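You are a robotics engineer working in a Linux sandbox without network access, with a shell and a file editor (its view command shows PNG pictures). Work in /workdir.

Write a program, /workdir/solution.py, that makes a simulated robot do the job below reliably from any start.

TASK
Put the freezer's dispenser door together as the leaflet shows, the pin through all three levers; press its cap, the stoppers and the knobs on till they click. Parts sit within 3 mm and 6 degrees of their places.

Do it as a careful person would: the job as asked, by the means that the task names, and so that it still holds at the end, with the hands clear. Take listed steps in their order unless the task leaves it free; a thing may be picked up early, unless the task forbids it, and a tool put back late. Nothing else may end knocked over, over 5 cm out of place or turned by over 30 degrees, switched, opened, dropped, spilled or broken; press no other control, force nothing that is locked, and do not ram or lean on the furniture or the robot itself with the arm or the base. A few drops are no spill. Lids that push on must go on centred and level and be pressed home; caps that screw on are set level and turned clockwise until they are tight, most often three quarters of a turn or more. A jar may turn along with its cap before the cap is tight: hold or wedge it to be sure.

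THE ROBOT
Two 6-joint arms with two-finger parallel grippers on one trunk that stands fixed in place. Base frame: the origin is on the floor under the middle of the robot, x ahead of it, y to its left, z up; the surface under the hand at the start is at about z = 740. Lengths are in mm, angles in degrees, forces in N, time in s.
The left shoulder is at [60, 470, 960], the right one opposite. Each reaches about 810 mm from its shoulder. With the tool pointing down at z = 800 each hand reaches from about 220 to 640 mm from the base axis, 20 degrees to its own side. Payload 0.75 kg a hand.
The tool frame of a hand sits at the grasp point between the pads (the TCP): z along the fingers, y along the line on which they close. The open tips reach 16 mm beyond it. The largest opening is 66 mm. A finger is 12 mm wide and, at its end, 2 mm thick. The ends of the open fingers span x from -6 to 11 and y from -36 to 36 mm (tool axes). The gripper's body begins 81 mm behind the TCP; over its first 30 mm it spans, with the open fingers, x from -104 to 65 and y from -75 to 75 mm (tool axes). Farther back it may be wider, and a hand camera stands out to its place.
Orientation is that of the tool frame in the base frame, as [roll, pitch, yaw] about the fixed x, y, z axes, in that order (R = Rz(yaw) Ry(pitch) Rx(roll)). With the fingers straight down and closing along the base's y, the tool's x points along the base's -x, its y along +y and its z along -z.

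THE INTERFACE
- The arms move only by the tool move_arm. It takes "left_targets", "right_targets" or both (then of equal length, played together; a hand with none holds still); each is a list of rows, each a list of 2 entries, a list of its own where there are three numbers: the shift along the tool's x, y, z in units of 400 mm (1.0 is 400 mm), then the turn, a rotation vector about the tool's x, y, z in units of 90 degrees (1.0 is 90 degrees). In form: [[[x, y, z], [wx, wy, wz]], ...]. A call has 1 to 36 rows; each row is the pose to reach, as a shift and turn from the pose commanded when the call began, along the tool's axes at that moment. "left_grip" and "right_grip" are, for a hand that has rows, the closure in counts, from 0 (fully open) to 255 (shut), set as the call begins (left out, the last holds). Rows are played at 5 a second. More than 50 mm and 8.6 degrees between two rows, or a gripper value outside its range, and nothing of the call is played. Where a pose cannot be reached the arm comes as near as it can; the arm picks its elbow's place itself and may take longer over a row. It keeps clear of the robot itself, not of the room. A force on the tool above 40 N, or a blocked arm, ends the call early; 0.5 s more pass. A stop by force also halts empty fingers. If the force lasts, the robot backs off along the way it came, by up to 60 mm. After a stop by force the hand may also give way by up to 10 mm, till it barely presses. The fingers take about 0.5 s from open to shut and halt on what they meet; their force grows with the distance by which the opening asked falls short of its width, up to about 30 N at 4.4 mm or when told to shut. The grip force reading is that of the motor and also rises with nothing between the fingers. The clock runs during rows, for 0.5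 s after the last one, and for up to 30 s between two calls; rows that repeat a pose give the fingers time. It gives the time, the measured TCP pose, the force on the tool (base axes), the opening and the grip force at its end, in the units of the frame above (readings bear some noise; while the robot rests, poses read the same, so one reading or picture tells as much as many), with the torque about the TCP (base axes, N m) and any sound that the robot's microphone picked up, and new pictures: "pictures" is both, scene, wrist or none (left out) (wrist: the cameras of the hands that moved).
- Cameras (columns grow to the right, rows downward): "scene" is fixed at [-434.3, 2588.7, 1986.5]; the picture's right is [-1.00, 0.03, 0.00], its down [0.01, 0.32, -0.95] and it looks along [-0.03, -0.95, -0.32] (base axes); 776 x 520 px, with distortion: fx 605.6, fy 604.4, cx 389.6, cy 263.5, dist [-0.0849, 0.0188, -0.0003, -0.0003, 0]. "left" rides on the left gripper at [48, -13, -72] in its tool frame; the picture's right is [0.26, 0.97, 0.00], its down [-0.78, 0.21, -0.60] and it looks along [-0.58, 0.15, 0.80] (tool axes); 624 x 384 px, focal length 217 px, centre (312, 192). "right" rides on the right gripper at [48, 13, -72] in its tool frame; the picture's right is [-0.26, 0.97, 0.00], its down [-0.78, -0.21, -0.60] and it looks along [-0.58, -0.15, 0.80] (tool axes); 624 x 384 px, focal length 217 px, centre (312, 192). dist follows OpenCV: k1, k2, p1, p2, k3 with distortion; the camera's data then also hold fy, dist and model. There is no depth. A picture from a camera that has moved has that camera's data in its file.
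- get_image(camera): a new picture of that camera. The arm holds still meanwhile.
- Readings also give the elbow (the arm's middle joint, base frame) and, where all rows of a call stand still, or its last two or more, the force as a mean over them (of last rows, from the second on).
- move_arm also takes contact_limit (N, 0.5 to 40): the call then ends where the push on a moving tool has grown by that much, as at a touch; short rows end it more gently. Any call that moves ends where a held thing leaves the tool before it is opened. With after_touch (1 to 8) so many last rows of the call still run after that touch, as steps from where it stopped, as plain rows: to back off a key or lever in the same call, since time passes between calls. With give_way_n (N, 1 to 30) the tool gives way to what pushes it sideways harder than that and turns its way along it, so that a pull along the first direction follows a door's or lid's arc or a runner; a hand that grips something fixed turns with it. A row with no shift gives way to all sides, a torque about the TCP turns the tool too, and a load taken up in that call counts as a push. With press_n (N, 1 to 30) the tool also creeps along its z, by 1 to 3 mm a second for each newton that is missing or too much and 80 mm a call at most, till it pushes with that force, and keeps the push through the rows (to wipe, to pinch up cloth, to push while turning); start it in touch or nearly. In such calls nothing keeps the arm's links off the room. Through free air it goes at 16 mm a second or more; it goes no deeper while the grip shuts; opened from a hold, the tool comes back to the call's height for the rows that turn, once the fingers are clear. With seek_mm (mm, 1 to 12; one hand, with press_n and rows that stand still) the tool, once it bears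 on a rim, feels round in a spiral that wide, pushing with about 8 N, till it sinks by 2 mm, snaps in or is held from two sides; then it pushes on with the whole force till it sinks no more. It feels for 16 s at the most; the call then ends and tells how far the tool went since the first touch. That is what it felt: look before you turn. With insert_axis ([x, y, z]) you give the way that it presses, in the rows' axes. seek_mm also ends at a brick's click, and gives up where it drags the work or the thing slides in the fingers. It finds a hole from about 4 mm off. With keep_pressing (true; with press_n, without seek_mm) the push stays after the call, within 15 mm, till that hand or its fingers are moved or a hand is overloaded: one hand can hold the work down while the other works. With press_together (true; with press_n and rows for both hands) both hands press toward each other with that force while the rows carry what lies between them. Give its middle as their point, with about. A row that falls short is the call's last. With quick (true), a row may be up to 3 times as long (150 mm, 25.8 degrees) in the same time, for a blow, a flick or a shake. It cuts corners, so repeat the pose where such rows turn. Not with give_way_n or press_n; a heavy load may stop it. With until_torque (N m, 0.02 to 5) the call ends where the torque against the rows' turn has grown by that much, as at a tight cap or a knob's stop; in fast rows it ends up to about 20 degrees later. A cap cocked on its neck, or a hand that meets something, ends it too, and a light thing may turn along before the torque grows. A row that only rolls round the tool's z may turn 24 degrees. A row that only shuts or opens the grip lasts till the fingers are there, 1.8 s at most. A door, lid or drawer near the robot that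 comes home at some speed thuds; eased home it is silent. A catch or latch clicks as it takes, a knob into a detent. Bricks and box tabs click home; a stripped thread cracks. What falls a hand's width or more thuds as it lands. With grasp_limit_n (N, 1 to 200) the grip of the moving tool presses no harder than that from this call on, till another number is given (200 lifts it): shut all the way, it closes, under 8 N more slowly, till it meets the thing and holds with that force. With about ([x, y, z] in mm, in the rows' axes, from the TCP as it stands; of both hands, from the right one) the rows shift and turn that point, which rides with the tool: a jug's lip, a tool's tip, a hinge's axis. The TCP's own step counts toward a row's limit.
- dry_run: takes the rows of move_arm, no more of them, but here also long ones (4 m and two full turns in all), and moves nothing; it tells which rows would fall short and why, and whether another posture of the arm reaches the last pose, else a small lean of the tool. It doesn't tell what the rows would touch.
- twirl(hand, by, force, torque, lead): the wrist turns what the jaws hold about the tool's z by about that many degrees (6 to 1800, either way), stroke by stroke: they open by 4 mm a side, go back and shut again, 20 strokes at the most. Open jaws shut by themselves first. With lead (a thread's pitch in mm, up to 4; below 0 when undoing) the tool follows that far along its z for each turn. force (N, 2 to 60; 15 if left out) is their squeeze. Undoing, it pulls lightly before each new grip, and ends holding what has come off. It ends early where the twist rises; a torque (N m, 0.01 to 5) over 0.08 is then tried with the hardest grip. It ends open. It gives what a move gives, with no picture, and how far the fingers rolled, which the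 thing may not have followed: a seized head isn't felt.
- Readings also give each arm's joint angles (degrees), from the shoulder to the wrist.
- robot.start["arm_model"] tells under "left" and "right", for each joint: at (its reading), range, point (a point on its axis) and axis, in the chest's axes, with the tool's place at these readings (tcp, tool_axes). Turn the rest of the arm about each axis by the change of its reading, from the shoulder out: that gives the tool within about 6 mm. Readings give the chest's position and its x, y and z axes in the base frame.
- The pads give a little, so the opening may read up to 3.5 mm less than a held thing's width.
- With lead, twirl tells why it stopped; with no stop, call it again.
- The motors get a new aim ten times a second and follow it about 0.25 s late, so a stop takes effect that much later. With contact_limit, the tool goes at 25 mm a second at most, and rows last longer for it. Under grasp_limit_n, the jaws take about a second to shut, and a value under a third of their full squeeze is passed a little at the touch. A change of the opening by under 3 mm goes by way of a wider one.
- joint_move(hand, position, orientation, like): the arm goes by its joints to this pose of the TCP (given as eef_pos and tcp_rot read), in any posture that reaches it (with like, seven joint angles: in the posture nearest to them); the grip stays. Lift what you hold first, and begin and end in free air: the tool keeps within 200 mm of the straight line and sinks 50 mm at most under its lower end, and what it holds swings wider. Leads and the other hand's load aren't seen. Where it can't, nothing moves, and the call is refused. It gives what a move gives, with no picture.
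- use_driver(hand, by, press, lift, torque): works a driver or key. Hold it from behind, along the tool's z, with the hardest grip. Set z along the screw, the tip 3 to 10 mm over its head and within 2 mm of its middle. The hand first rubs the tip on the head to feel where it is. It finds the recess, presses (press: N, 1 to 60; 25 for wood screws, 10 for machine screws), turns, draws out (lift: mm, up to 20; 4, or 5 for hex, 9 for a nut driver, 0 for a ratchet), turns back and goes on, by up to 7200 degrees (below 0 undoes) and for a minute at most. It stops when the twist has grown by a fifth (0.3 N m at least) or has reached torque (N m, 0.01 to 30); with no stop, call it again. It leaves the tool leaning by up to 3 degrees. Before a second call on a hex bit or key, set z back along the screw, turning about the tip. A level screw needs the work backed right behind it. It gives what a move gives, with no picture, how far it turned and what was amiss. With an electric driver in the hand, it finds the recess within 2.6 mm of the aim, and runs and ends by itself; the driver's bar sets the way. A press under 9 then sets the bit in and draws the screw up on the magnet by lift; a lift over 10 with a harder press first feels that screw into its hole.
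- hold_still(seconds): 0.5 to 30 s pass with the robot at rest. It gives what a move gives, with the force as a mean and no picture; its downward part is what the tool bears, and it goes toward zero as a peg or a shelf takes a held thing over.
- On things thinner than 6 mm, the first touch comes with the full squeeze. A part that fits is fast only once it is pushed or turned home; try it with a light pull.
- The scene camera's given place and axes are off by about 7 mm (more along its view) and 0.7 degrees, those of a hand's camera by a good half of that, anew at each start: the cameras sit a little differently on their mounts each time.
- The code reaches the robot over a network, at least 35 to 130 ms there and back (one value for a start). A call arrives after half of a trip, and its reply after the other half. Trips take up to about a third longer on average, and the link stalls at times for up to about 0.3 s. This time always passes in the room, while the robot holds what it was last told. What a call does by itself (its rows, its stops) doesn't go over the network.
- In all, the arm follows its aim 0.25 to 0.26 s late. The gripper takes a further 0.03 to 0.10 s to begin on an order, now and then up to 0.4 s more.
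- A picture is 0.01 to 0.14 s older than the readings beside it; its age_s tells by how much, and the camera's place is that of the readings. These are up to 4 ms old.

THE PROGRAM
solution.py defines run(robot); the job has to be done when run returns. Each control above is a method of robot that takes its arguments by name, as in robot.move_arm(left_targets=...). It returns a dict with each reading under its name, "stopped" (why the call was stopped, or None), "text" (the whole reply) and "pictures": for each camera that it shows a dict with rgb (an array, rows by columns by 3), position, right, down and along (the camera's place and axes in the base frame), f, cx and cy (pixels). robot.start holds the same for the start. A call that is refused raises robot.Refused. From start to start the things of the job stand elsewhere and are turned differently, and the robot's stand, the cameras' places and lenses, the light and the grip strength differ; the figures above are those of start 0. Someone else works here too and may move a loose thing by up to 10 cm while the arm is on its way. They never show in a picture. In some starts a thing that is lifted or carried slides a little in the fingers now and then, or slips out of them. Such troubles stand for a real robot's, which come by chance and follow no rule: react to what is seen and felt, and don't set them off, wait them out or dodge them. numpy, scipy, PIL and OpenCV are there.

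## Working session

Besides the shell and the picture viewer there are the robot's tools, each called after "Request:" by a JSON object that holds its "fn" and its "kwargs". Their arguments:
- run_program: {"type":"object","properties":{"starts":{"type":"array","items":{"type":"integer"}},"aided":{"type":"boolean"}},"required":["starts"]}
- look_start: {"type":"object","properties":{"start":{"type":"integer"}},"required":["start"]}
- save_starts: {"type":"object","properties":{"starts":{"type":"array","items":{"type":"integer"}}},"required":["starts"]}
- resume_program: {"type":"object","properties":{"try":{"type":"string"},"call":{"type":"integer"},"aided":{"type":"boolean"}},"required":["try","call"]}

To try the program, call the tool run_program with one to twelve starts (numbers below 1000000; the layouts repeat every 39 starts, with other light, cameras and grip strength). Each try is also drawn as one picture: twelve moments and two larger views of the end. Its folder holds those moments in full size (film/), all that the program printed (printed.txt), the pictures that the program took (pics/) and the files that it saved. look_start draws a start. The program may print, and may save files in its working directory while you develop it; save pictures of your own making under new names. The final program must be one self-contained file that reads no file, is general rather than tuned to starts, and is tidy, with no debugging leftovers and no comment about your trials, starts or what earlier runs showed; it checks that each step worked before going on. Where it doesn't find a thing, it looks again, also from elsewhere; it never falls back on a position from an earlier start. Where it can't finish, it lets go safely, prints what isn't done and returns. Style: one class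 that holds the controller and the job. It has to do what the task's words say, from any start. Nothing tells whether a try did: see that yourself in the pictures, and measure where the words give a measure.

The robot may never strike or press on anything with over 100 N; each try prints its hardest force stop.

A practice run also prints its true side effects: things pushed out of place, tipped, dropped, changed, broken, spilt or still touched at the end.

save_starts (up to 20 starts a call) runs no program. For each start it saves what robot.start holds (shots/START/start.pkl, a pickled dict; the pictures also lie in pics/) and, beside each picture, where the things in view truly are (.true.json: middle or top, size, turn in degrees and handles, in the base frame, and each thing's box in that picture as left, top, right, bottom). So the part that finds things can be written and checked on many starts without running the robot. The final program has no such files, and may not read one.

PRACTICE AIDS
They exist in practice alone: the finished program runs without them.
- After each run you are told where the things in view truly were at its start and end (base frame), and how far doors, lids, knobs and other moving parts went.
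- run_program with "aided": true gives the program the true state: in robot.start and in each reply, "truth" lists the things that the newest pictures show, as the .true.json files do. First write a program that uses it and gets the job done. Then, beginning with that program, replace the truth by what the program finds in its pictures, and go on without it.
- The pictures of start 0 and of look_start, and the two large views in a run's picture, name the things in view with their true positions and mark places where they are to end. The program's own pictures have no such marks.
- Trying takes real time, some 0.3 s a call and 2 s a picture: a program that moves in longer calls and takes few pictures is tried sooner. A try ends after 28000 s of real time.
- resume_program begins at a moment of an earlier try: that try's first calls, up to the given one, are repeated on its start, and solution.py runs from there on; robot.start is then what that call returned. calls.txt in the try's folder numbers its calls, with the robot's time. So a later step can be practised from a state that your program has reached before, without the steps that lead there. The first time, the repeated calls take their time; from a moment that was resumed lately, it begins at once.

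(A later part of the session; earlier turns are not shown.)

```bash
cd /workdir && cat src/g_plan.py
```

```text
    # ------------------------------------------------------------ planning

    def strain(self, arm, poses):
        """A cost for each of many tool poses. It grows near the joints' ends and near poses that haven't worked; it is
        infinite out of reach and in the table."""
        costs = np.full(poses.shape[:-2], np.inf)
        above = (poses[..., 2, :3] @ CORNERS.T).min(-1) + poses[..., 2, 3] > TABLE
        if above.any():
            q = self.posture(arm, poses[above])
            margin = joint_margin(q)
            costs[above] = np.where(margin > 1, ((14 - margin).clip(0) / 6)**2 + (q[:, 3] / 120)**2 + (q[:, 5] / 170)**2, np.inf)
        for T in arm.shunned:
            costs += 6 * (norm(poses[..., :3, 3] - T[:3, 3]) < 15) * ((poses * T)[..., :3, :3].sum((-2, -1)) > 2.85)
        return costs

    def way_out(self, arm, T, opening, part):
        """The cost of having the open hand round a part at T, and the best shift that takes the hand away."""
        gap, best = self.gap(arm, T, opening, part), (np.inf, None)
        if gap > 1:
            for way in (-T[:3, 2], unit(Z - T[:3, 2]), Z)[:3 if abs(T[2, 1]) < 0.1 else 1]:
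                if joint_margin(self.posture(arm, pose(way * AWAY) @ T)) > 0:
                    least = min(gap, *(self.gap(arm, pose(way * AWAY * k / 3) @ T, opening, part) for k in (1, 2, 3)))
                    best = min(best, (tightness(least), way * AWAY), key=lambda choice: choice[0])
                    if least == gap:
                        break
        return best

    def pick_cost(self, arm, T, part):
        return self.way_out(arm, T, part.kind.width + 12, part)[0]

    def seat_cost(self, arm, T, part, seat):
        """The cost of bringing a part to its seat with the tool ending at T."""
        cost = self.way_out(arm, T, part.kind.width + 10, part)[0] if arm.hand in part.kind.hands else np.inf
        for share in (1, 0.5) if cost < np.inf else ():
            before = pose(-seat[:3, :3] @ part.kind.way * (part.kind.travel + HOVER) * share) @ T
            cost = max(cost, tightness(self.gap(arm, before, part.kind.width, part)), self.strain(arm, before))
        return cost

    def cheapest(self, arm, poses, cost_of, budget=np.inf):
        """The cost and the index of the best of these tool poses, if it is within the budget."""
        strains, best = self.strain(arm, poses), (np.inf, None)
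        for k in np.argsort(strains):
            if strains[k] >= min(budget, best[0] - 0.3):
                break
            cost = strains[k] + cost_of(poses[k])
            if cost < min(budget, best[0]):
                best = cost, k
        return best

    def plan_seat(self, arm, part, hold, seat):
        """The cost of seating a part that is so held, and how it is to be turned there."""
        turns = part.kind.turns
        cost, k = self.cheapest(arm, seat @ turns @ inv(hold), lambda T: self.seat_cost(arm, T, part, seat))
        return cost, turns[k or 0]

    def grasp_costs(self, part, seat):
        """For each arm and grasp, the cost of getting a part so held to the seat, straight or with a new grip."""
        holds = [inv(grasp) for grasp in part.kind.grasps]
        straight = np.array([[self.plan_seat(arm, part, hold, seat)[0] for hold in holds] for arm in self.arms])
        return part.kind.costs + np.minimum(straight, (part.kind.costs + straight).min() + DETOUR)

    def plan_grasp(self, part, place, costs, budget=np.inf):
        """The best arm and grasp for a part at this place, if there is one within the budget."""
        kind, best = part.kind, None
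        picks = place @ kind.turns @ kind.grasps[:, None]
        bounds = costs + [self.strain(arm, picks).min(1) for arm in self.arms]
        for side, k in ranked(bounds):
            if bounds[side, k] >= budget:
                break
            arm = self.arms[side]
            cost, turn = self.cheapest(arm, picks[k], lambda T: self.pick_cost(arm, T, part), budget - costs[side, k])
            if turn is not None:
                grasp, opening = kind.turns[turn] @ kind.grasps[k], kind.width + 12
                best = Record(part=part, arm=arm, cost=costs[side, k] + cost, grasp=grasp, hold=inv(grasp), least=1,
                              opening=opening, away=self.way_out(arm, place @ grasp, opening, part)[1])
                budget = best.cost - 0.3
        return best

    def plan_fetch(self, parts, costs):
        """The best arm and grasp for any of these parts."""
        best = None
        for part in parts:
            best = self.plan_grasp(part, part.pose, costs, best.cost if best else np.inf) or best
        return best

    def plan_pinch(self, arm, part):
        """The pinch at a part's rim that leaves the hand the most room, by a random search that narrows down; the
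        hand may brush what it passes."""
        def merits(choices):
            grasps, openings = pinches(part.kind, choices)
            strains = self.strain(arm, part.pose @ grasps)
            gaps = [self.gap(arm, part.pose @ grasp, opening, part) if strain < np.inf else 0
                    for grasp, opening, strain in zip(grasps, openings, strains)]
            return np.minimum(gaps, 12) - 0.3 * strains - np.abs(choices[:, 1]) / 12

        dice, most = np.random.default_rng(0), np.array([360, 35, 110])
        choices = dice.uniform(-most, most, (16000, 3))
        scores = merits(choices)
        for spread in (9, 6, 4, 3, 2, 1, 0.5):
            more = dice.normal(choices[np.argsort(-scores)[:16]].repeat(20, 0), spread).clip(-most, most)
            choices, scores = np.vstack([choices, more]), np.r_[scores, merits(more)]
        (grasp, shut), (opening, _) = pinches(part.kind, choices[scores.argmax()] * [(1, 1, 1), (1, 0, 1)])
        gap = self.gap(arm, part.pose @ grasp, opening, part)
        if scores.max() == -np.inf or gap < -4:
            return None
        way = max(SLANTS, key=lambda way: self.passage(arm, part.pose @ grasp, way, opening, part))
        return Record(part=part, arm=arm, cost=20 - scores.max(), grasp=grasp, hold=inv(shut), least=gap - 1.5,
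                      opening=opening, away=way * AWAY)

    def passage(self, arm, T, way, opening, part):
        """How well the room grows as the open hand leaves a part along the way, without touching it."""
        lengths = np.array([3, 7, 12, 20, 32, AWAY])
        poses = np.array([pose(way * length) @ T for length in lengths])
        if self.strain(arm, poses).max() == np.inf:
            return -np.inf
        gaps = np.array([self.gap(arm, end, opening, part) for end in poses])
        touch = min(room(apply(end, self.hand_points(arm, opening)), 0, [part]) for end in poses)
        return (gaps - lengths / 10).min() + gaps.mean() / 4 + 3 * min(touch, 3)

    def plan_rescue(self, parts):
        """The best arm and grasp for getting any of these parts out of a tight place."""
        plans = [self.plan_grasp(part, part.pose, part.kind.costs + [[0], [0]], TIGHT) for part in parts]
        if not any(plans):
            plans = [self.plan_pinch(arm, part) for part in parts for arm in self.arms]
        return min(filter(None, plans), key=lambda plan: plan.cost, default=None)

    def foresee(self, part):
        """The parts that will come onto the door before this one is needed at the latest."""
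        last = max(k for k, task in enumerate(self.steps) if task.kind is part.kind and task.colour == part.colour)
        return [new_thing(task.kind.shape, self.door.pose @ task.seat) for task in self.steps[:last] if not task.part]

    def cramped(self, part):
        """Whether a loose part is hard to get at, or will be harder to get at when it is needed."""
        costs = part.kind.costs + [[0], [0]]
        now = self.plan_grasp(part, part.pose, costs, TIGHT - 6)
        self.foreseen = self.foresee(part)
        later = now and self.plan_grasp(part, part.pose, costs, now.cost + 1.5)
        self.foreseen = []
        return not later

    def plan_set_down(self, arm, costs):
        """Where on the table the held part is best put, standing if possible, to be gripped anew."""
        part, kind = arm.held, arm.held.kind
        others = self.obstacles(arm)
        spots = np.array([pose(spot) for spot in self.spots])
        crowds = np.array([25 - room(spot[None] + Z * 90, -60, others) for spot in self.spots]) / 10
        best = np.inf, None
        for rests in filter(None, (kind.rests[:1], kind.rests[1:])):
            poses = all_round(rests, len(kind.turns), 24)
            places, crowd = (spots[:, None] @ poses).reshape(-1, 4, 4), crowds.repeat(len(poses))
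            bounds = crowd + self.strain(arm, places[:, None] @ (kind.turns @ inv(arm.hold))).min(1)
            places, crowd, bounds = (array[bounds < np.inf] for array in (places, crowd, bounds))
            bounds += self.onward_costs(kind, places, costs)
            for k in np.argsort(bounds):
                if bounds[k] >= best[0] - 1.5:
                    break
                if room(apply(places[k], kind.cloud), 0, others, 0) < 20:
                    continue
                cost, turn = self.cheapest(arm, places[k] @ kind.turns @ inv(arm.hold), lambda T: self.pick_cost(arm, T, part))
                plan = turn is not None and self.plan_grasp(part, places[k], costs, best[0] - cost - crowd[k])
                if plan:
                    best = crowd[k] + cost + plan.cost, places[k] @ kind.turns[turn]
            if best[1] is not None:
                return best[1]
        raise RuntimeError("there is no room to set the part down")

    def onward_costs(self, kind, places, costs):
        """For each place, about what it costs at least to take a part on from there."""
        onward = np.full(len(places), costs.max())
        for side, k in ranked(costs):
            if costs[side, k] >= onward.min(initial=np.inf) + 4 or not len(places):
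                break
            strains = self.strain(self.arms[side], places[:, None] @ (kind.turns @ kind.grasps[k]))
            onward = np.minimum(onward, costs[side, k] + strains.min(1))
        return onward

    def plan_press(self, arms, part, depth):
        """The best arm and tool pose for pushing a part on by so much with the shut fingertips."""
        way, plans = part.pose[:3, :3] @ part.kind.way, []
        poses = part.pose @ part.kind.crown @ PRESSES
        for arm in arms:
            def cost_of(T):
                ends = pose(-way * HOVER) @ T, pose(way * depth) @ T
                return (between(T[:3, 2], way) / 30)**2 + max(
                    self.strain(arm, end) + tightness(self.gap(arm, end, 0, part)) for end in ends)
            cost, k = self.cheapest(arm, poses, cost_of)
            if k is not None:
                plans.append((cost, arm, poses[k]))
        if not plans:
            raise RuntimeError("there is no room to press the part")
        return min(plans, key=lambda plan: plan[0])[1:]
```

```bash
cd /workdir && cat src/h_skill.py
```

```text
    # ------------------------------------------------------------ handling parts

    def measure(self, views, thing, guess, *spreads):
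        """The thing's pose as the views show it, or None if it isn't there. Each further spread is tried as long as
        the fit leaves a doubt."""
        best = 0.3, None
        for k, spread in enumerate(spreads):
            fit = locate(views, thing.shape, guess, spread, self.blockers(thing), 4 + 8 * k)
            self.fitted(views, thing, guess, fit)
            if fit.seen > 12 and fit.surprise < 30 and fit.score - 0.003 * fit.surprise - 0.03 * k > best[0]:
                best = fit.score - 0.003 * fit.surprise, fit.pose
            if best[0] > 0.46:
                break
        return best[1]

    def measure_hold(self, arm, views, doubt=1):
        """Measures how the part lies in the fingers, where it may also have slid down or twisted; gives how far
        its nose is from where it was thought to be."""
        tool, kind = self.tool(arm), arm.held.kind
        guess, grip = tool @ arm.hold, inv(arm.hold) @ pose(PAD)
        down = np.r_[grip[:3, :3] @ (tool[2, :3] * (1, 0, 1)), 0, 0, 0]
        near = (spread_about(grip, np.array([0.8, 0.3, 0.8, 0.6, 1.2, 0.8]) * doubt) + np.outer(down, down) * 4.5**2
                + spread_about(pose(grip[:3, 3]), (0, 0, 0, 0, 0, 5 if kind is LEVER else 0)))
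        wide = 2 * near + np.outer(down, down) * 20**2 + spread_about(grip, (2, 0, 2, 0, 7, 0))
        found = self.measure(views, arm.held, guess, near, wide)
        if found is None:
            arm.firm = False
            return np.inf
        arm.hold = inv(tool) @ found
        arm.firm = norm(apply(arm.hold, arm.gripped) - PAD) < 12
        return norm(apply(found, kind.nose) - apply(guess, kind.nose))

    def measure_seated(self, views, part):
        """Measures where a part sits on the door; False if it doesn't show there."""
        found = self.measure(views, part, part.pose, np.r_[0.7 + 2.5 * np.abs(part.kind.way), 1.2, 1.2, 1.2])
        if found is not None:
            part.pose, part.seat = found, inv(self.door.pose) @ found
        return found is not None

    def seat_of(self, task):
        """Where a step's part belongs, on the door and on the part that it sits on."""
        seat = self.door.pose @ task.seat
        if task.base and task.base.part:
            seat[:3, 3] = (task.base.part.pose @ inv(task.base.seat) @ task.seat)[:3, 3]
        return seat

    def aim_of(self, task):
        """Where the hand lets go of a step's part."""
        return self.seat_of(task) @ pose(Z * task.kind.short)

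    def hover(self, plan):
        """Brings the open hand before the part and takes a fresh look at it; False if the plan doesn't fit then."""
        arm, part = plan.arm, plan.part
        self.park(self.other(arm))
        self.set_opening(arm, plan.opening)
        arm.shunned.append(part.pose @ plan.grasp)
        if not self.travel(arm, pose(plan.away) @ part.pose @ plan.grasp):
            return False
        arm.shunned.pop()
        spread = spread_about(inv(part.pose) @ pose(apply(part.pose, part.middle)), (4, 4, 1.2, 0.4, 0.4, 3))
        found = self.measure([self.look(arm)], part, part.pose, spread)
        if found is None:
            raise RuntimeError("the part isn't where it was")
        if len(part.kind.turns) > 1:
            found = pose(apply(found, part.middle)) @ swing(part.pose[:3, 2], found[:3, 2]) @ pose(
                -apply(part.pose, part.middle)) @ part.pose
        part.pose, T = found, found @ plan.grasp
        return joint_margin(self.posture(arm, T)) > 0.6 and self.gap(arm, T, plan.opening, part) > plan.least

    def pick(self, planner):
        """Picks up a part as the planner says; gives the arm that holds it, or None if there is no plan that fits."""
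        for plan in itertools.islice(iter(planner, None), 5):
            if self.hover(plan):
                return self.grip(plan)
        return None

    def grip(self, plan):
        """Grips the part before the hand, lifts it and looks how it lies in the fingers."""
        arm, part, away, T = plan.arm, plan.part, plan.away, plan.part.pose @ plan.grasp
        arm.shunned.append(T)
        self.move(arm, pose(away * 0.55) @ T, 1.5, way=unit(away))
        if self.move(arm, T, 1.2) < 4:
            self.set_opening(arm, 0)
        self.note('GRIP', arm.opening, offset(inv(T) @ self.tool(arm)), self.reply[arm.hand + '_ft_force'], arm.q)
        if not -5 < arm.opening + 1.5 - part.kind.width < 5:
            self.set_opening(arm, plan.opening)
            self.move(arm, pose(away) @ T)
            raise RuntimeError("the fingers missed the part")
        arm.shunned.pop()
        arm.held, arm.hold = part, inv(self.tool(arm)) @ T @ plan.hold
        arm.gripped, arm.firm = apply(inv(plan.hold), PAD), False
        self.lift(arm, T, away)
        self.measure_hold(arm, [self.look(arm)], 2 + abs(T[2, 1]) * 20)
        return arm

    def lift(self, arm, T, away):
        """Lifts the part straight up from T if there is room for that, else by the shift given."""
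        needed = min(10, self.gap(arm, T, arm.opening) - 1)
        for first, rest in ((Z * 10, Z * AWAY), (Z * 10, away), (away / 5, away)):
            poses = [pose(first + rest * share) @ T for share in np.linspace(0, 1, 5)]
            if all(self.strain(arm, end) < np.inf and self.gap(arm, end, arm.opening) > needed for end in poses):
                break
        self.drive(arm, [self.posture(arm, end) for end in poses])

    def push(self, arm, goal, way, most, stride, rise=4):
        """Goes along the way to the goal, pushing harder, up to most N, where it is held up; a click ends it too.
        Gives how far it is from the goal then."""
        force, clicks, missing = 0, self.clicks, (goal - self.tool(arm))[:3, 3] @ way
        while missing > 0.4 and force <= most and self.clicks == clicks:
            lead = min(missing, stride if force == 0 else 3)
            done = self.drive(arm, self.line(arm, pose(way * (lead - missing)) @ goal, 3), way * force)
            before, missing = missing, (goal - self.tool(arm))[:3, 3] @ way
            self.note('push', force, missing, self.reply[arm.hand + '_ft_force'], (self.tool(arm) - goal)[:3, 3])
            if not done:
                break
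            if before - missing < 0.4 * lead:
                force += rise
            elif before - missing > lead + 1:
                force = max(0, force - rise / 2)
        return missing

    def let_go(self, arm):
        """Takes the load off, opens the fingers and draws the hand back."""
        part, opening = arm.held, arm.held.kind.width + 10
        self.drive(arm, [arm.q])
        T = self.tool(arm)
        part.pose = T @ arm.hold
        away = self.way_out(arm, T, opening, part)[1]
        arm.held, arm.stays = None, False
        self.set_opening(arm, opening)
        self.move(arm, pose(-T[:3, 2] * AWAY if away is None else away) @ T)

    def set_down(self, arm, place):
        """Puts the held part on the table, feeling for it from higher up if the part's hold isn't known."""
        part = arm.held
        arm.shunned.append(place @ inv(arm.hold))
        if not self.travel(arm, pose(Z * (25 if arm.firm else AWAY)) @ arm.shunned[-1]):
            raise RuntimeError("there is no way to set the part down")
        if self.measure_hold(arm, [self.look(arm)]) < np.inf:
            self.move(arm, pose(Z * 5) @ place @ inv(arm.hold), 2)
        self.push(arm, pose(-Z * 6) @ place @ inv(arm.hold), -Z, 0, 3)
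        self.let_go(arm)
        arm.shunned.pop()
        part.pose = place

    def press(self, arms, part, depth):
        """Sets the shut fingertips of one of these arms before a part that is to be pushed on by so much."""
        arm, T = self.plan_press(arms, part, depth)
        way = part.pose[:3, :3] @ part.kind.way
        self.park(self.other(arm))
        self.set_opening(arm, 0)
        if not self.travel(arm, pose(-way * HOVER) @ T):
            raise RuntimeError("there is no way to the part")
        self.move(arm, pose(-way * 5) @ T, 1.2, Z * 16, way)
        return arm, pose(way * depth) @ T, way

    def back_off(self, arm, way):
        arm.stays = False
        self.drive(arm, [arm.q])
        self.move(arm, pose(-way * HOVER) @ self.tool(arm))

    def press_home(self, task):
        """Pushes a part that is in its place the rest of its way, with the fingertips."""
        part, clicks = task.part, self.clicks
        depth = offset(inv(part.pose) @ self.seat_of(task))[:3] @ part.kind.way
        if part.kind is CAP:
            self.brace_pin(task.base.part)
        arm, goal, way = self.press([arm for arm in self.arms if arm.hand in part.kind.hands], part, depth)
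        self.push(arm, pose(way * 4) @ goal, way, part.kind.force, 10, 5)
        task.clicked |= self.clicks > clicks
        part.pose = self.seat_of(task)
        part.seat = inv(self.door.pose) @ part.pose
        self.back_off(arm, way)
        if part.kind is CAP:
            self.back_off(self.right, -way)
        return arm

    def brace_pin(self, pin):
        """Holds the pin's head against the door with the right hand's fingertips."""
        arm, goal, way = self.press([self.right], pin, 0)
        self.push(arm, pose(way * 6) @ goal, way, CAP.force, 5, 8)
        arm.stays = True

    def sight(self, arm, task, witness, doubt=1):
        """Looks at the door, the seat and the held part, also with the other hand as a witness; gives by how much
        the part had shifted in the fingers."""
        views = [self.look(arm) for arm in [arm] + [self.other(arm)] * witness]
        for view in views:
            self.sight_door(view)
        if task.base:
            self.measure_seated(views, task.base.part)
        return self.measure_hold(arm, views, doubt)

    def insert(self, arm, task, turn, wary):
        """Brings the held part before its seat, lines it up by sight and pushes it in. When wary, the other hand's
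        camera looks on."""
        part, kind, other = arm.held, arm.held.kind, self.other(arm)
        way = self.seat_of(task)[:3, :3] @ kind.way

        def before(distance):
            return pose(-way * distance) @ self.aim_of(task) @ turn @ inv(arm.hold)

        self.park(other)
        arm.shunned.append(before(0))
        if not self.travel(arm, before(kind.travel + HOVER)):
            raise RuntimeError("there is no way to the seat")
        arm.stays = True
        mouth = apply(before(kind.travel) @ arm.hold, kind.nose)
        witness = (wary or kind is PIN) and kind is not CAP and self.face(other, mouth, 200, 25 * SIDE[other.hand], 48)
        if kind is CAP:
            self.brace_pin(task.base.part)
        doubt = 2.5 if wary or kind is PIN else 1
        self.sight(arm, task, witness, doubt)
        for _ in range(4):
            if not arm.firm:
                raise RuntimeError("the part has shifted in the fingers")
            self.move(arm, before(kind.travel + 4), 0.9, apply(arm.hold, kind.nose), way)
            if self.sight(arm, task, witness, doubt) < 1.5:
                break
        else:
            raise RuntimeError("the part doesn't keep still in the fingers")
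        nose = apply(arm.hold, kind.nose)
        miss = apply(self.tool(arm), nose) - apply(before(0), nose)
        if norm(np.cross(miss, way)) > 0.9:
            self.move(arm, before(kind.travel + 4), 0.7, nose, way)
        self.note('lined', apply(self.tool(arm), nose) - apply(before(kind.travel), nose))
        clicks, rise = self.clicks, min(4, kind.force / 3)
        entered = self.push(arm, before(kind.travel - 7), way, min(kind.force, 8), 4, rise) < 2.5
        if entered:
            if witness:
                self.park(other)
            entered = self.push(arm, before(0.5), way, min(kind.force, 16), 10, rise) < 6
        if entered and kind is LEVER:
            entered = self.sight(arm, task, False) < np.inf and norm(
                apply(self.tool(arm) @ arm.hold, kind.nose) - apply(self.aim_of(task), kind.nose)) < 3.5
        if not entered:
            self.drive(arm, [arm.q])
            self.move(arm, pose(way * ((before(kind.travel + HOVER) - self.tool(arm))[:3, 3] @ way)) @ self.tool(arm))
            arm.stays = False
        elif not kind.short and self.clicks == clicks:
            self.push(arm, before(-4), way, kind.force, 3, 7)
        if kind is CAP:
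            self.back_off(other, -way)
        if entered:
            task.clicked = self.clicks > clicks
            self.let_go(arm)
            arm.shunned.pop()
            task.part, part.pose = part, self.aim_of(task) if kind is PIN else self.seat_of(task)
            part.seat = inv(self.door.pose) @ part.pose
        return entered

    def inspect(self, arm, task):
        """How far a step's part is from its seat, in its own axes; None if it doesn't show there from anywhere."""
        crown = (task.part.pose @ task.kind.crown)[:3, 3]
        for turn in (None, 0, 40, -40):
            if turn is None or self.face(arm, crown - Z * 15, 170, turn, 40):
                view = self.look(arm)
                self.sight_door(view)
                if task.base:
                    self.measure_seated([view], task.base.part)
                if self.measure_seated([view], task.part):
                    return offset(inv(self.seat_of(task)) @ task.part.pose)
        return None
```

```bash
cd /workdir && cat src/i_job.py src/j_main.py src/z_run.py tails/base.py tails/full.py tails/room.py
```

```text
    # ------------------------------------------------------------ the job

    def holder(self):
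        return next((arm for arm in self.arms if arm.held), None)

    def nearer_arm(self, task):
        return self.right if (task.seat @ task.kind.crown)[1, 3] < -1 else self.left

    def loose(self, task):
        return [part for part in self.things if part.kind is task.kind and part.colour == task.colour and part.seat is None]

    def fetch(self, task):
        """Gets a part for the step into a hand that can seat it, if need be by way of a place on the table."""
        if not self.loose(task):
            raise RuntimeError("the part isn't to be seen")
        seat = self.aim_of(task)
        costs = self.grasp_costs(self.holder().held if self.holder() else self.loose(task)[0], seat)
        if costs.min() == np.inf:
            raise RuntimeError("there is no room for a hand at the seat")
        for patience in (3, 6, 12, 24, 48):
            arm = self.holder() or self.pick(lambda: self.plan_fetch(self.loose(task), costs))
            if arm is None:
                raise RuntimeError("no hand can get at the part")
            cost, turn = self.plan_seat(arm, arm.held, arm.hold, seat)
            if arm.firm and cost < costs.min() + DETOUR + patience:
                return arm, turn
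            self.set_down(arm, self.plan_set_down(arm, costs))
        raise RuntimeError("the part can't be gripped in a way that fits its seat")

    def make_room(self):
        """Moves the parts that are in tight places, or that the door's next parts would shut in, into the open."""
        while self.moves_left and not self.holder():
            parts = [part for part in self.things if part.kind and part.seat is None and self.cramped(part)]
            self.moves_left -= bool(parts)
            arm = self.pick(lambda: self.plan_rescue(parts))
            if arm is None:
                return
            self.foreseen = self.foresee(arm.held)
            try:
                place = self.plan_set_down(arm, arm.held.kind.costs + [[0], [0]])
            finally:
                self.foreseen = []
            self.set_down(arm, place)

    def put_in(self, task):
        """Puts a part into its place; gives the arm that did it."""
        for attempt in range(4):
            arm, turn = self.fetch(task)
            if self.insert(arm, task, turn, attempt > 0):
                return arm
        raise RuntimeError("the part doesn't go in")

    def do_step(self, task):
        """Puts the step's part in, looks whether it is home and presses it till it is."""
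        arm = self.put_in(task) if task.part is None else self.nearer_arm(task)
        if task.kind is PIN:
            arm = self.press_home(task)
        for pressed in range(4):
            error = self.inspect(arm, task)
            self.note('RESULT', task.name, error, task.clicked)
            if error is None:
                self.things.remove(task.part)
                task.part = None
                raise RuntimeError("the part isn't in its place")
            home = error[:3] @ task.kind.way > -1.8
            clicked = task.clicked == task.kind.clicks
            task.done = (home and clicked) or (pressed > 0 and task.clicked) or (pressed > 2 and home)
            if task.done:
                return
            arm = self.press_home(task)
        raise RuntimeError("the part doesn't go home")

    def recover(self):
        """After a mishap: draws the hands back, and looks over the table anew unless a part is still held."""
        for arm in self.arms:
            arm.stays = False
            self.drive(arm, [arm.q])
            if self.way_gap(arm, arm.q) < 15 and not arm.held:
                self.drive(arm, self.line(arm, self.tool(arm) @ pose(-Z * 30), 10))
        if not self.holder():
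            self.views = []
            self.look_over_table()

    def assemble(self, task):
        for attempt in range(6):
            try:
                if attempt:
                    self.recover()
                self.make_room()
                self.do_step(task)
                break
            except self.mishaps as mishap:
                print(f"{task.name}: {mishap}")
        return task.done

    def prepare(self):
        """Finds the door, calibrates the arms on it and finds the parts."""
        for arm in self.arms:
            self.wake(arm)
        self.survey(SURVEY)
        for arm in self.arms:
            self.fit_mount(arm)
        if not self.find_door():
            self.survey(SECOND_SURVEY[:4])
            if not self.find_door():
                raise RuntimeError("the door isn't to be seen")
        self.find_furniture()
        for arm in self.arms[::-1]:
            if not self.study_door(arm):
                raise RuntimeError("the door doesn't show well enough")
        self.look_over_table()

    def review(self):
        """Looks at every part once more, and presses home what the later steps have loosened."""
        for task in self.steps[::-1]:
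            error = self.inspect(self.nearer_arm(task), task)
            self.note('REVIEW', task.name, error)
            if error is not None and error[:3] @ task.kind.way < -2.2:
                task.done = False
                self.assemble(task)

    def clear_hands(self):
        """Puts down what is still held and takes both hands away."""
        for arm in self.arms:
            arm.stays = False
        for arm in self.arms:
            try:
                if arm.held:
                    self.set_down(arm, self.plan_set_down(arm, arm.held.kind.costs + [[0], [0]]))
                self.park(arm)
            except self.mishaps as mishap:
                print(f"{arm.hand} hand: {mishap}")

    def work(self):
        try:
            self.prepare()
            if all(self.assemble(task) for task in self.steps):
                self.review()
        except self.mishaps as mishap:
            print(mishap)
        self.clear_hands()
        undone = [task.name for task in self.steps if not task.done]
        print("Not done: " + ", ".join(undone) if undone else "The door is put together.")


def run(robot):
    DoorAssembly(robot).work()


import pickle, time, traceback, sys
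np.set_printoptions(suppress=True, linewidth=200, precision=1)
KINDS = {'draw valve': VALVE, 'twist valve': VALVE, 'prime stopper': STOPPER, 'draw lever': LEVER, 'lever knob': KNOB, 'pin cap': CAP, 'pivot pin': PIN}
NAMES={id(LEAFLET_FOOT):'foot',id(HOLDER):'holder',id(CRADLE):'cradle',id(LEAFLET):'leaflet',id(DOOR):'door',id(VALVE.shape):'valve',id(STOPPER.shape):'stopper',id(LEVER.shape):'lever',id(PIN.shape):'pin',id(CAP.shape):'cap',id(KNOB.shape):'knob'}
class Spy:
    def __init__(s, robot): s.r = robot; s.start = robot.start; s.Refused = robot.Refused; s.n = 0; s.truth = [robot.start.get('truth')]; s.log = []; s.t = 0; s.texts = []
    def __getattr__(s, name):
        def call(**k):
            r = getattr(s.r, name)(**k); s.n += 1; s.t = r.get('time', s.t)
            if r.get('truth') and r.get('pictures'): s.truth.append(r['truth'])
            if r.get('pictures'): s.rgb = list(r['pictures'].values())[0]['rgb']
            for l in r.get('text', '').split('\n'):
                if name != 'get_image' and l.strip() and not l.startswith(('left_', 'right_', 'time', 'chest')): s.texts.append('[%d] TEXT %s' % (s.n, l[:200]))
            s.log.append((s.n, name, {a: b for a, b in r.items() if a not in ('pictures', 'truth', 'text')}))
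            return r
        return call
class Dev(DoorAssembly):
    def __init__(s, robot):
        s.pics = []; s.moves = []; s.notes = []; s.cpu = time.process_time(); super().__init__(Spy(robot))
    def new_arm(s, hand):
        return super().new_arm(hand) if s.robot.start['time'] == 0 else Record(hand=hand)
    def note(s, *a):
        t = ' '.join(str(round(float(x), 2)) if isinstance(x, (float, np.floating)) else str(x) for x in a); s.notes.append('[%d] ' % s.robot.n + t)
    def look(s, arm):
        v = super().look(arm); v.n = s.robot.n
        s.pics.append(dict(n=v.n, hand=arm.hand, q=arm.q, opening=arm.opening, mount=arm.mount, camera=v.camera, f=v.f, cx=v.centre[0] + .5, cy=v.centre[1] + .5, rgb=s.robot.rgb, truth=s.robot.truth[-1])); return v
    def drive(s, arm, postures, force=np.zeros(3), **k):
        q0, sag = arm.q, arm.lag.copy(); r = super().drive(arm, postures, force, **k)
        s.moves.append(dict(n=s.robot.n, hand=arm.hand, q0=q0, path=np.array(postures), aim=inverse(arm.hand, arm.aim), q=arm.q, sag=sag, force=force, held=arm.held is not None, done=r)); return r
    def sight_door(s, view):
        r = super().sight_door(view); s.note('door', view.arm.hand, r, *((s.sightings[-1].error, s.sightings[-1].misfit) if r else ())); return r
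    def fitted(s, views, thing, guess, fit):
        s.note('fit', thing.colour, fit.score, fit.seen, fit.surprise, offset(inv(guess) @ fit.pose))
        for view in views: [p for p in s.pics if p['n'] == view.n][0].setdefault('fits', []).append((thing.shape, inv(view.camera) @ fit.pose))
    def find_things(s):
        super().find_things(); s.note('FOUND', *['%s(%.0f,%.0f%s)' % (NAMES.get(id(t.shape), 'block')[:4], *t.pose[:2, 3], 'L' * bool(t.kind and t.kind is not PIN and t.pose[2, 2] < .9)) for t in s.things if t.seat is None])
    def look_over_table(s):
        super().look_over_table(); checkpoint(s, 'map')
    def hover(s, plan):
        G = plan.part.pose @ plan.grasp; s.note('PLAN', plan.part.colour, plan.arm.hand, plan.cost, plan.part.pose[:2, 3], 'tilt', between(G[:3, 2], -Z), 'lean', np.degrees(np.arcsin(G[2, 1])), 'head', bearing(-G[:3, 0] + G[:3, 2]), 'gap', s.gap(plan.arm, G, plan.opening, plan.part), plan.away); return super().hover(plan)
    def set_down(s, arm, place):
        s.note('RELAY', place[:3, 3], 'up %.1f' % place[2, 2]); return super().set_down(arm, place)
    def assemble(s, task):
        r = super().assemble(task)
        if r: checkpoint(s, 'step%d' % [t.name for t in s.steps].index(task.name))
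        return r
    def recover(s):
        s.note('RECOVER'); return super().recover()
    def save(s):
        open('notes.txt', 'w').write('\n'.join(s.notes) + '\n'); open('texts.txt', 'w').write('\n'.join(s.robot.texts) + '\n')
        pickle.dump(dict(pics=s.pics, moves=s.moves, errors=s.errors, door=s.door and s.door.pose, truth=s.robot.truth, log=s.robot.log), open('log.pkl', 'wb'))
        print('calls', s.robot.n, 'pics', len(s.pics), 'cpu %.0f' % (time.process_time() - s.cpu))
def run(robot):
    job = Dev(robot)
    try: main(job)
    except Exception: print(traceback.format_exc()[-900:])
    finally: job.save()
def latest(j, name):
    return [[t for t in T if t['name'] == name] for T in j.robot.truth if any(t['name'] == name for t in T)][-1]
BINDER = block_shape((0, -39, 0), (285, 39, 318))
def true_fixtures(j):
    c = latest(j, 'dispenser door')[0]['centre']
    j.door_guess = pose((c[0] + 1, c[1], DOOR_TOP)); j.door = new_thing(DOOR, j.door_guess); j.things.append(j.door)
    j.things.append(new_thing(BINDER, pose((c[0] + 301 - 142, c[1] - 580, TABLE))))
def true_leaflet(j):
    t = latest(j, 'leaflet')[0]; j.things.append(new_thing(LEAFLET, pose((*t['centre'][:2], TABLE), Z * (t['yaw'] + 90)) @ pose(-96 * X, Y * 27)))
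def true_parts(j, first=True):
    seen = {}
    for T in j.robot.truth:
        for t in T: seen[t['name'], round(t['centre'][0] / 8), round(t['centre'][1] / 8)] = t
    c = latest(j, 'dispenser door')[0]['centre']; knobs = [t.colour for t in j.steps if t.kind is KNOB and not t.part] * 2; out = []
    for t in seen.values():
        k = KINDS.get(t['name'])
        if k is None or t['centre'][2] > 800 or t['centre'][2] < 700 or any(norm(np.array(t['centre']) - o) < 10 for o in out): continue
        if t.get('tilt', 0) > 20 and k is not PIN: raise KeyError('LYING %s' % t)
        out.append(t['centre']); T = pose((*t['centre'][:2], TABLE))
        if k is LEVER: T = T @ spin(Z * (t['yaw'] + 90)) @ pose(-16 * X)
        if k is PIN: T = pose(np.array(t['centre']) + Y * 98, X * 90)
        col = knobs.pop(0) if k is KNOB else {'draw valve': 'white', 'twist valve': 'blue', 'prime stopper': 'red', 'pin cap': 'green'}.get(t['name'], 'steel')
        j.things.append(new_thing(k.shape, T, k, col))
    if first: j.things += [new_thing(HOLDER, pose((c[0] + 26, c[1] - 260, TABLE))), new_thing(CRADLE, pose((c[0] - 124, c[1] - 237, TABLE)))]
def checkpoint(j, name):
    d = {k: v for k, v in j.__dict__.items() if k not in ('robot', 'pics', 'moves', 'notes', 'views', 'reply', 'dbg', 'mishaps', 'cpu')}
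    class P(pickle.Pickler):
        def persistent_id(s, o):
            for n in ('VALVE', 'STOPPER', 'LEVER', 'PIN', 'CAP', 'KNOB', 'DOOR'):
                if o is globals()[n]: return n
    P(open('cp_%s_%d.pkl' % (name, j.robot.n), 'wb')).dump(d)
def restore(j, f):
    class U(pickle.Unpickler):
        def persistent_load(s, n): return globals()[n]
    j.__dict__.update(U(open(f, 'rb')).load()); j.views = []; j.robot.start and j.take_reading(j.robot.start)
    for k in range(9999): next(NUMBERS)
def verdict(j):
    D = np.array(latest(j, 'dispenser door')[0]['centre']) + (1, 0, 37); out = []
    for task in j.steps:
        want = apply(task.seat, new_thing(task.kind.shape, None).middle) + D; got = None
        for T in j.robot.truth[-14:]:
            for t in T or ():
                if KINDS.get(t['name']) is task.kind and norm(t['centre'] - want) < 25: got = t
        out.append('?' if got is None else '%.0f' % norm(got['centre'] - want) + ('/%d' % got['tilt'] if got.get('tilt') and task.name not in ('pin', 'cap') else '') + ('!' if task.kind.clicks and not task.clicked else ''))
    print('off:', *out)
def main(j):
    j.work()
    if j.robot.truth[0]: verdict(j)
def main(j):
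    j.prepare()
    for k in range(3):
        try:
            if k: j.recover()
            j.make_room(); break
        except j.mishaps as m: print(m)
    j.clear_hands()
    for l in j.notes:
        if any(w in l for w in ('PLAN','GRIP','RELAY')): print(l[:170])
```

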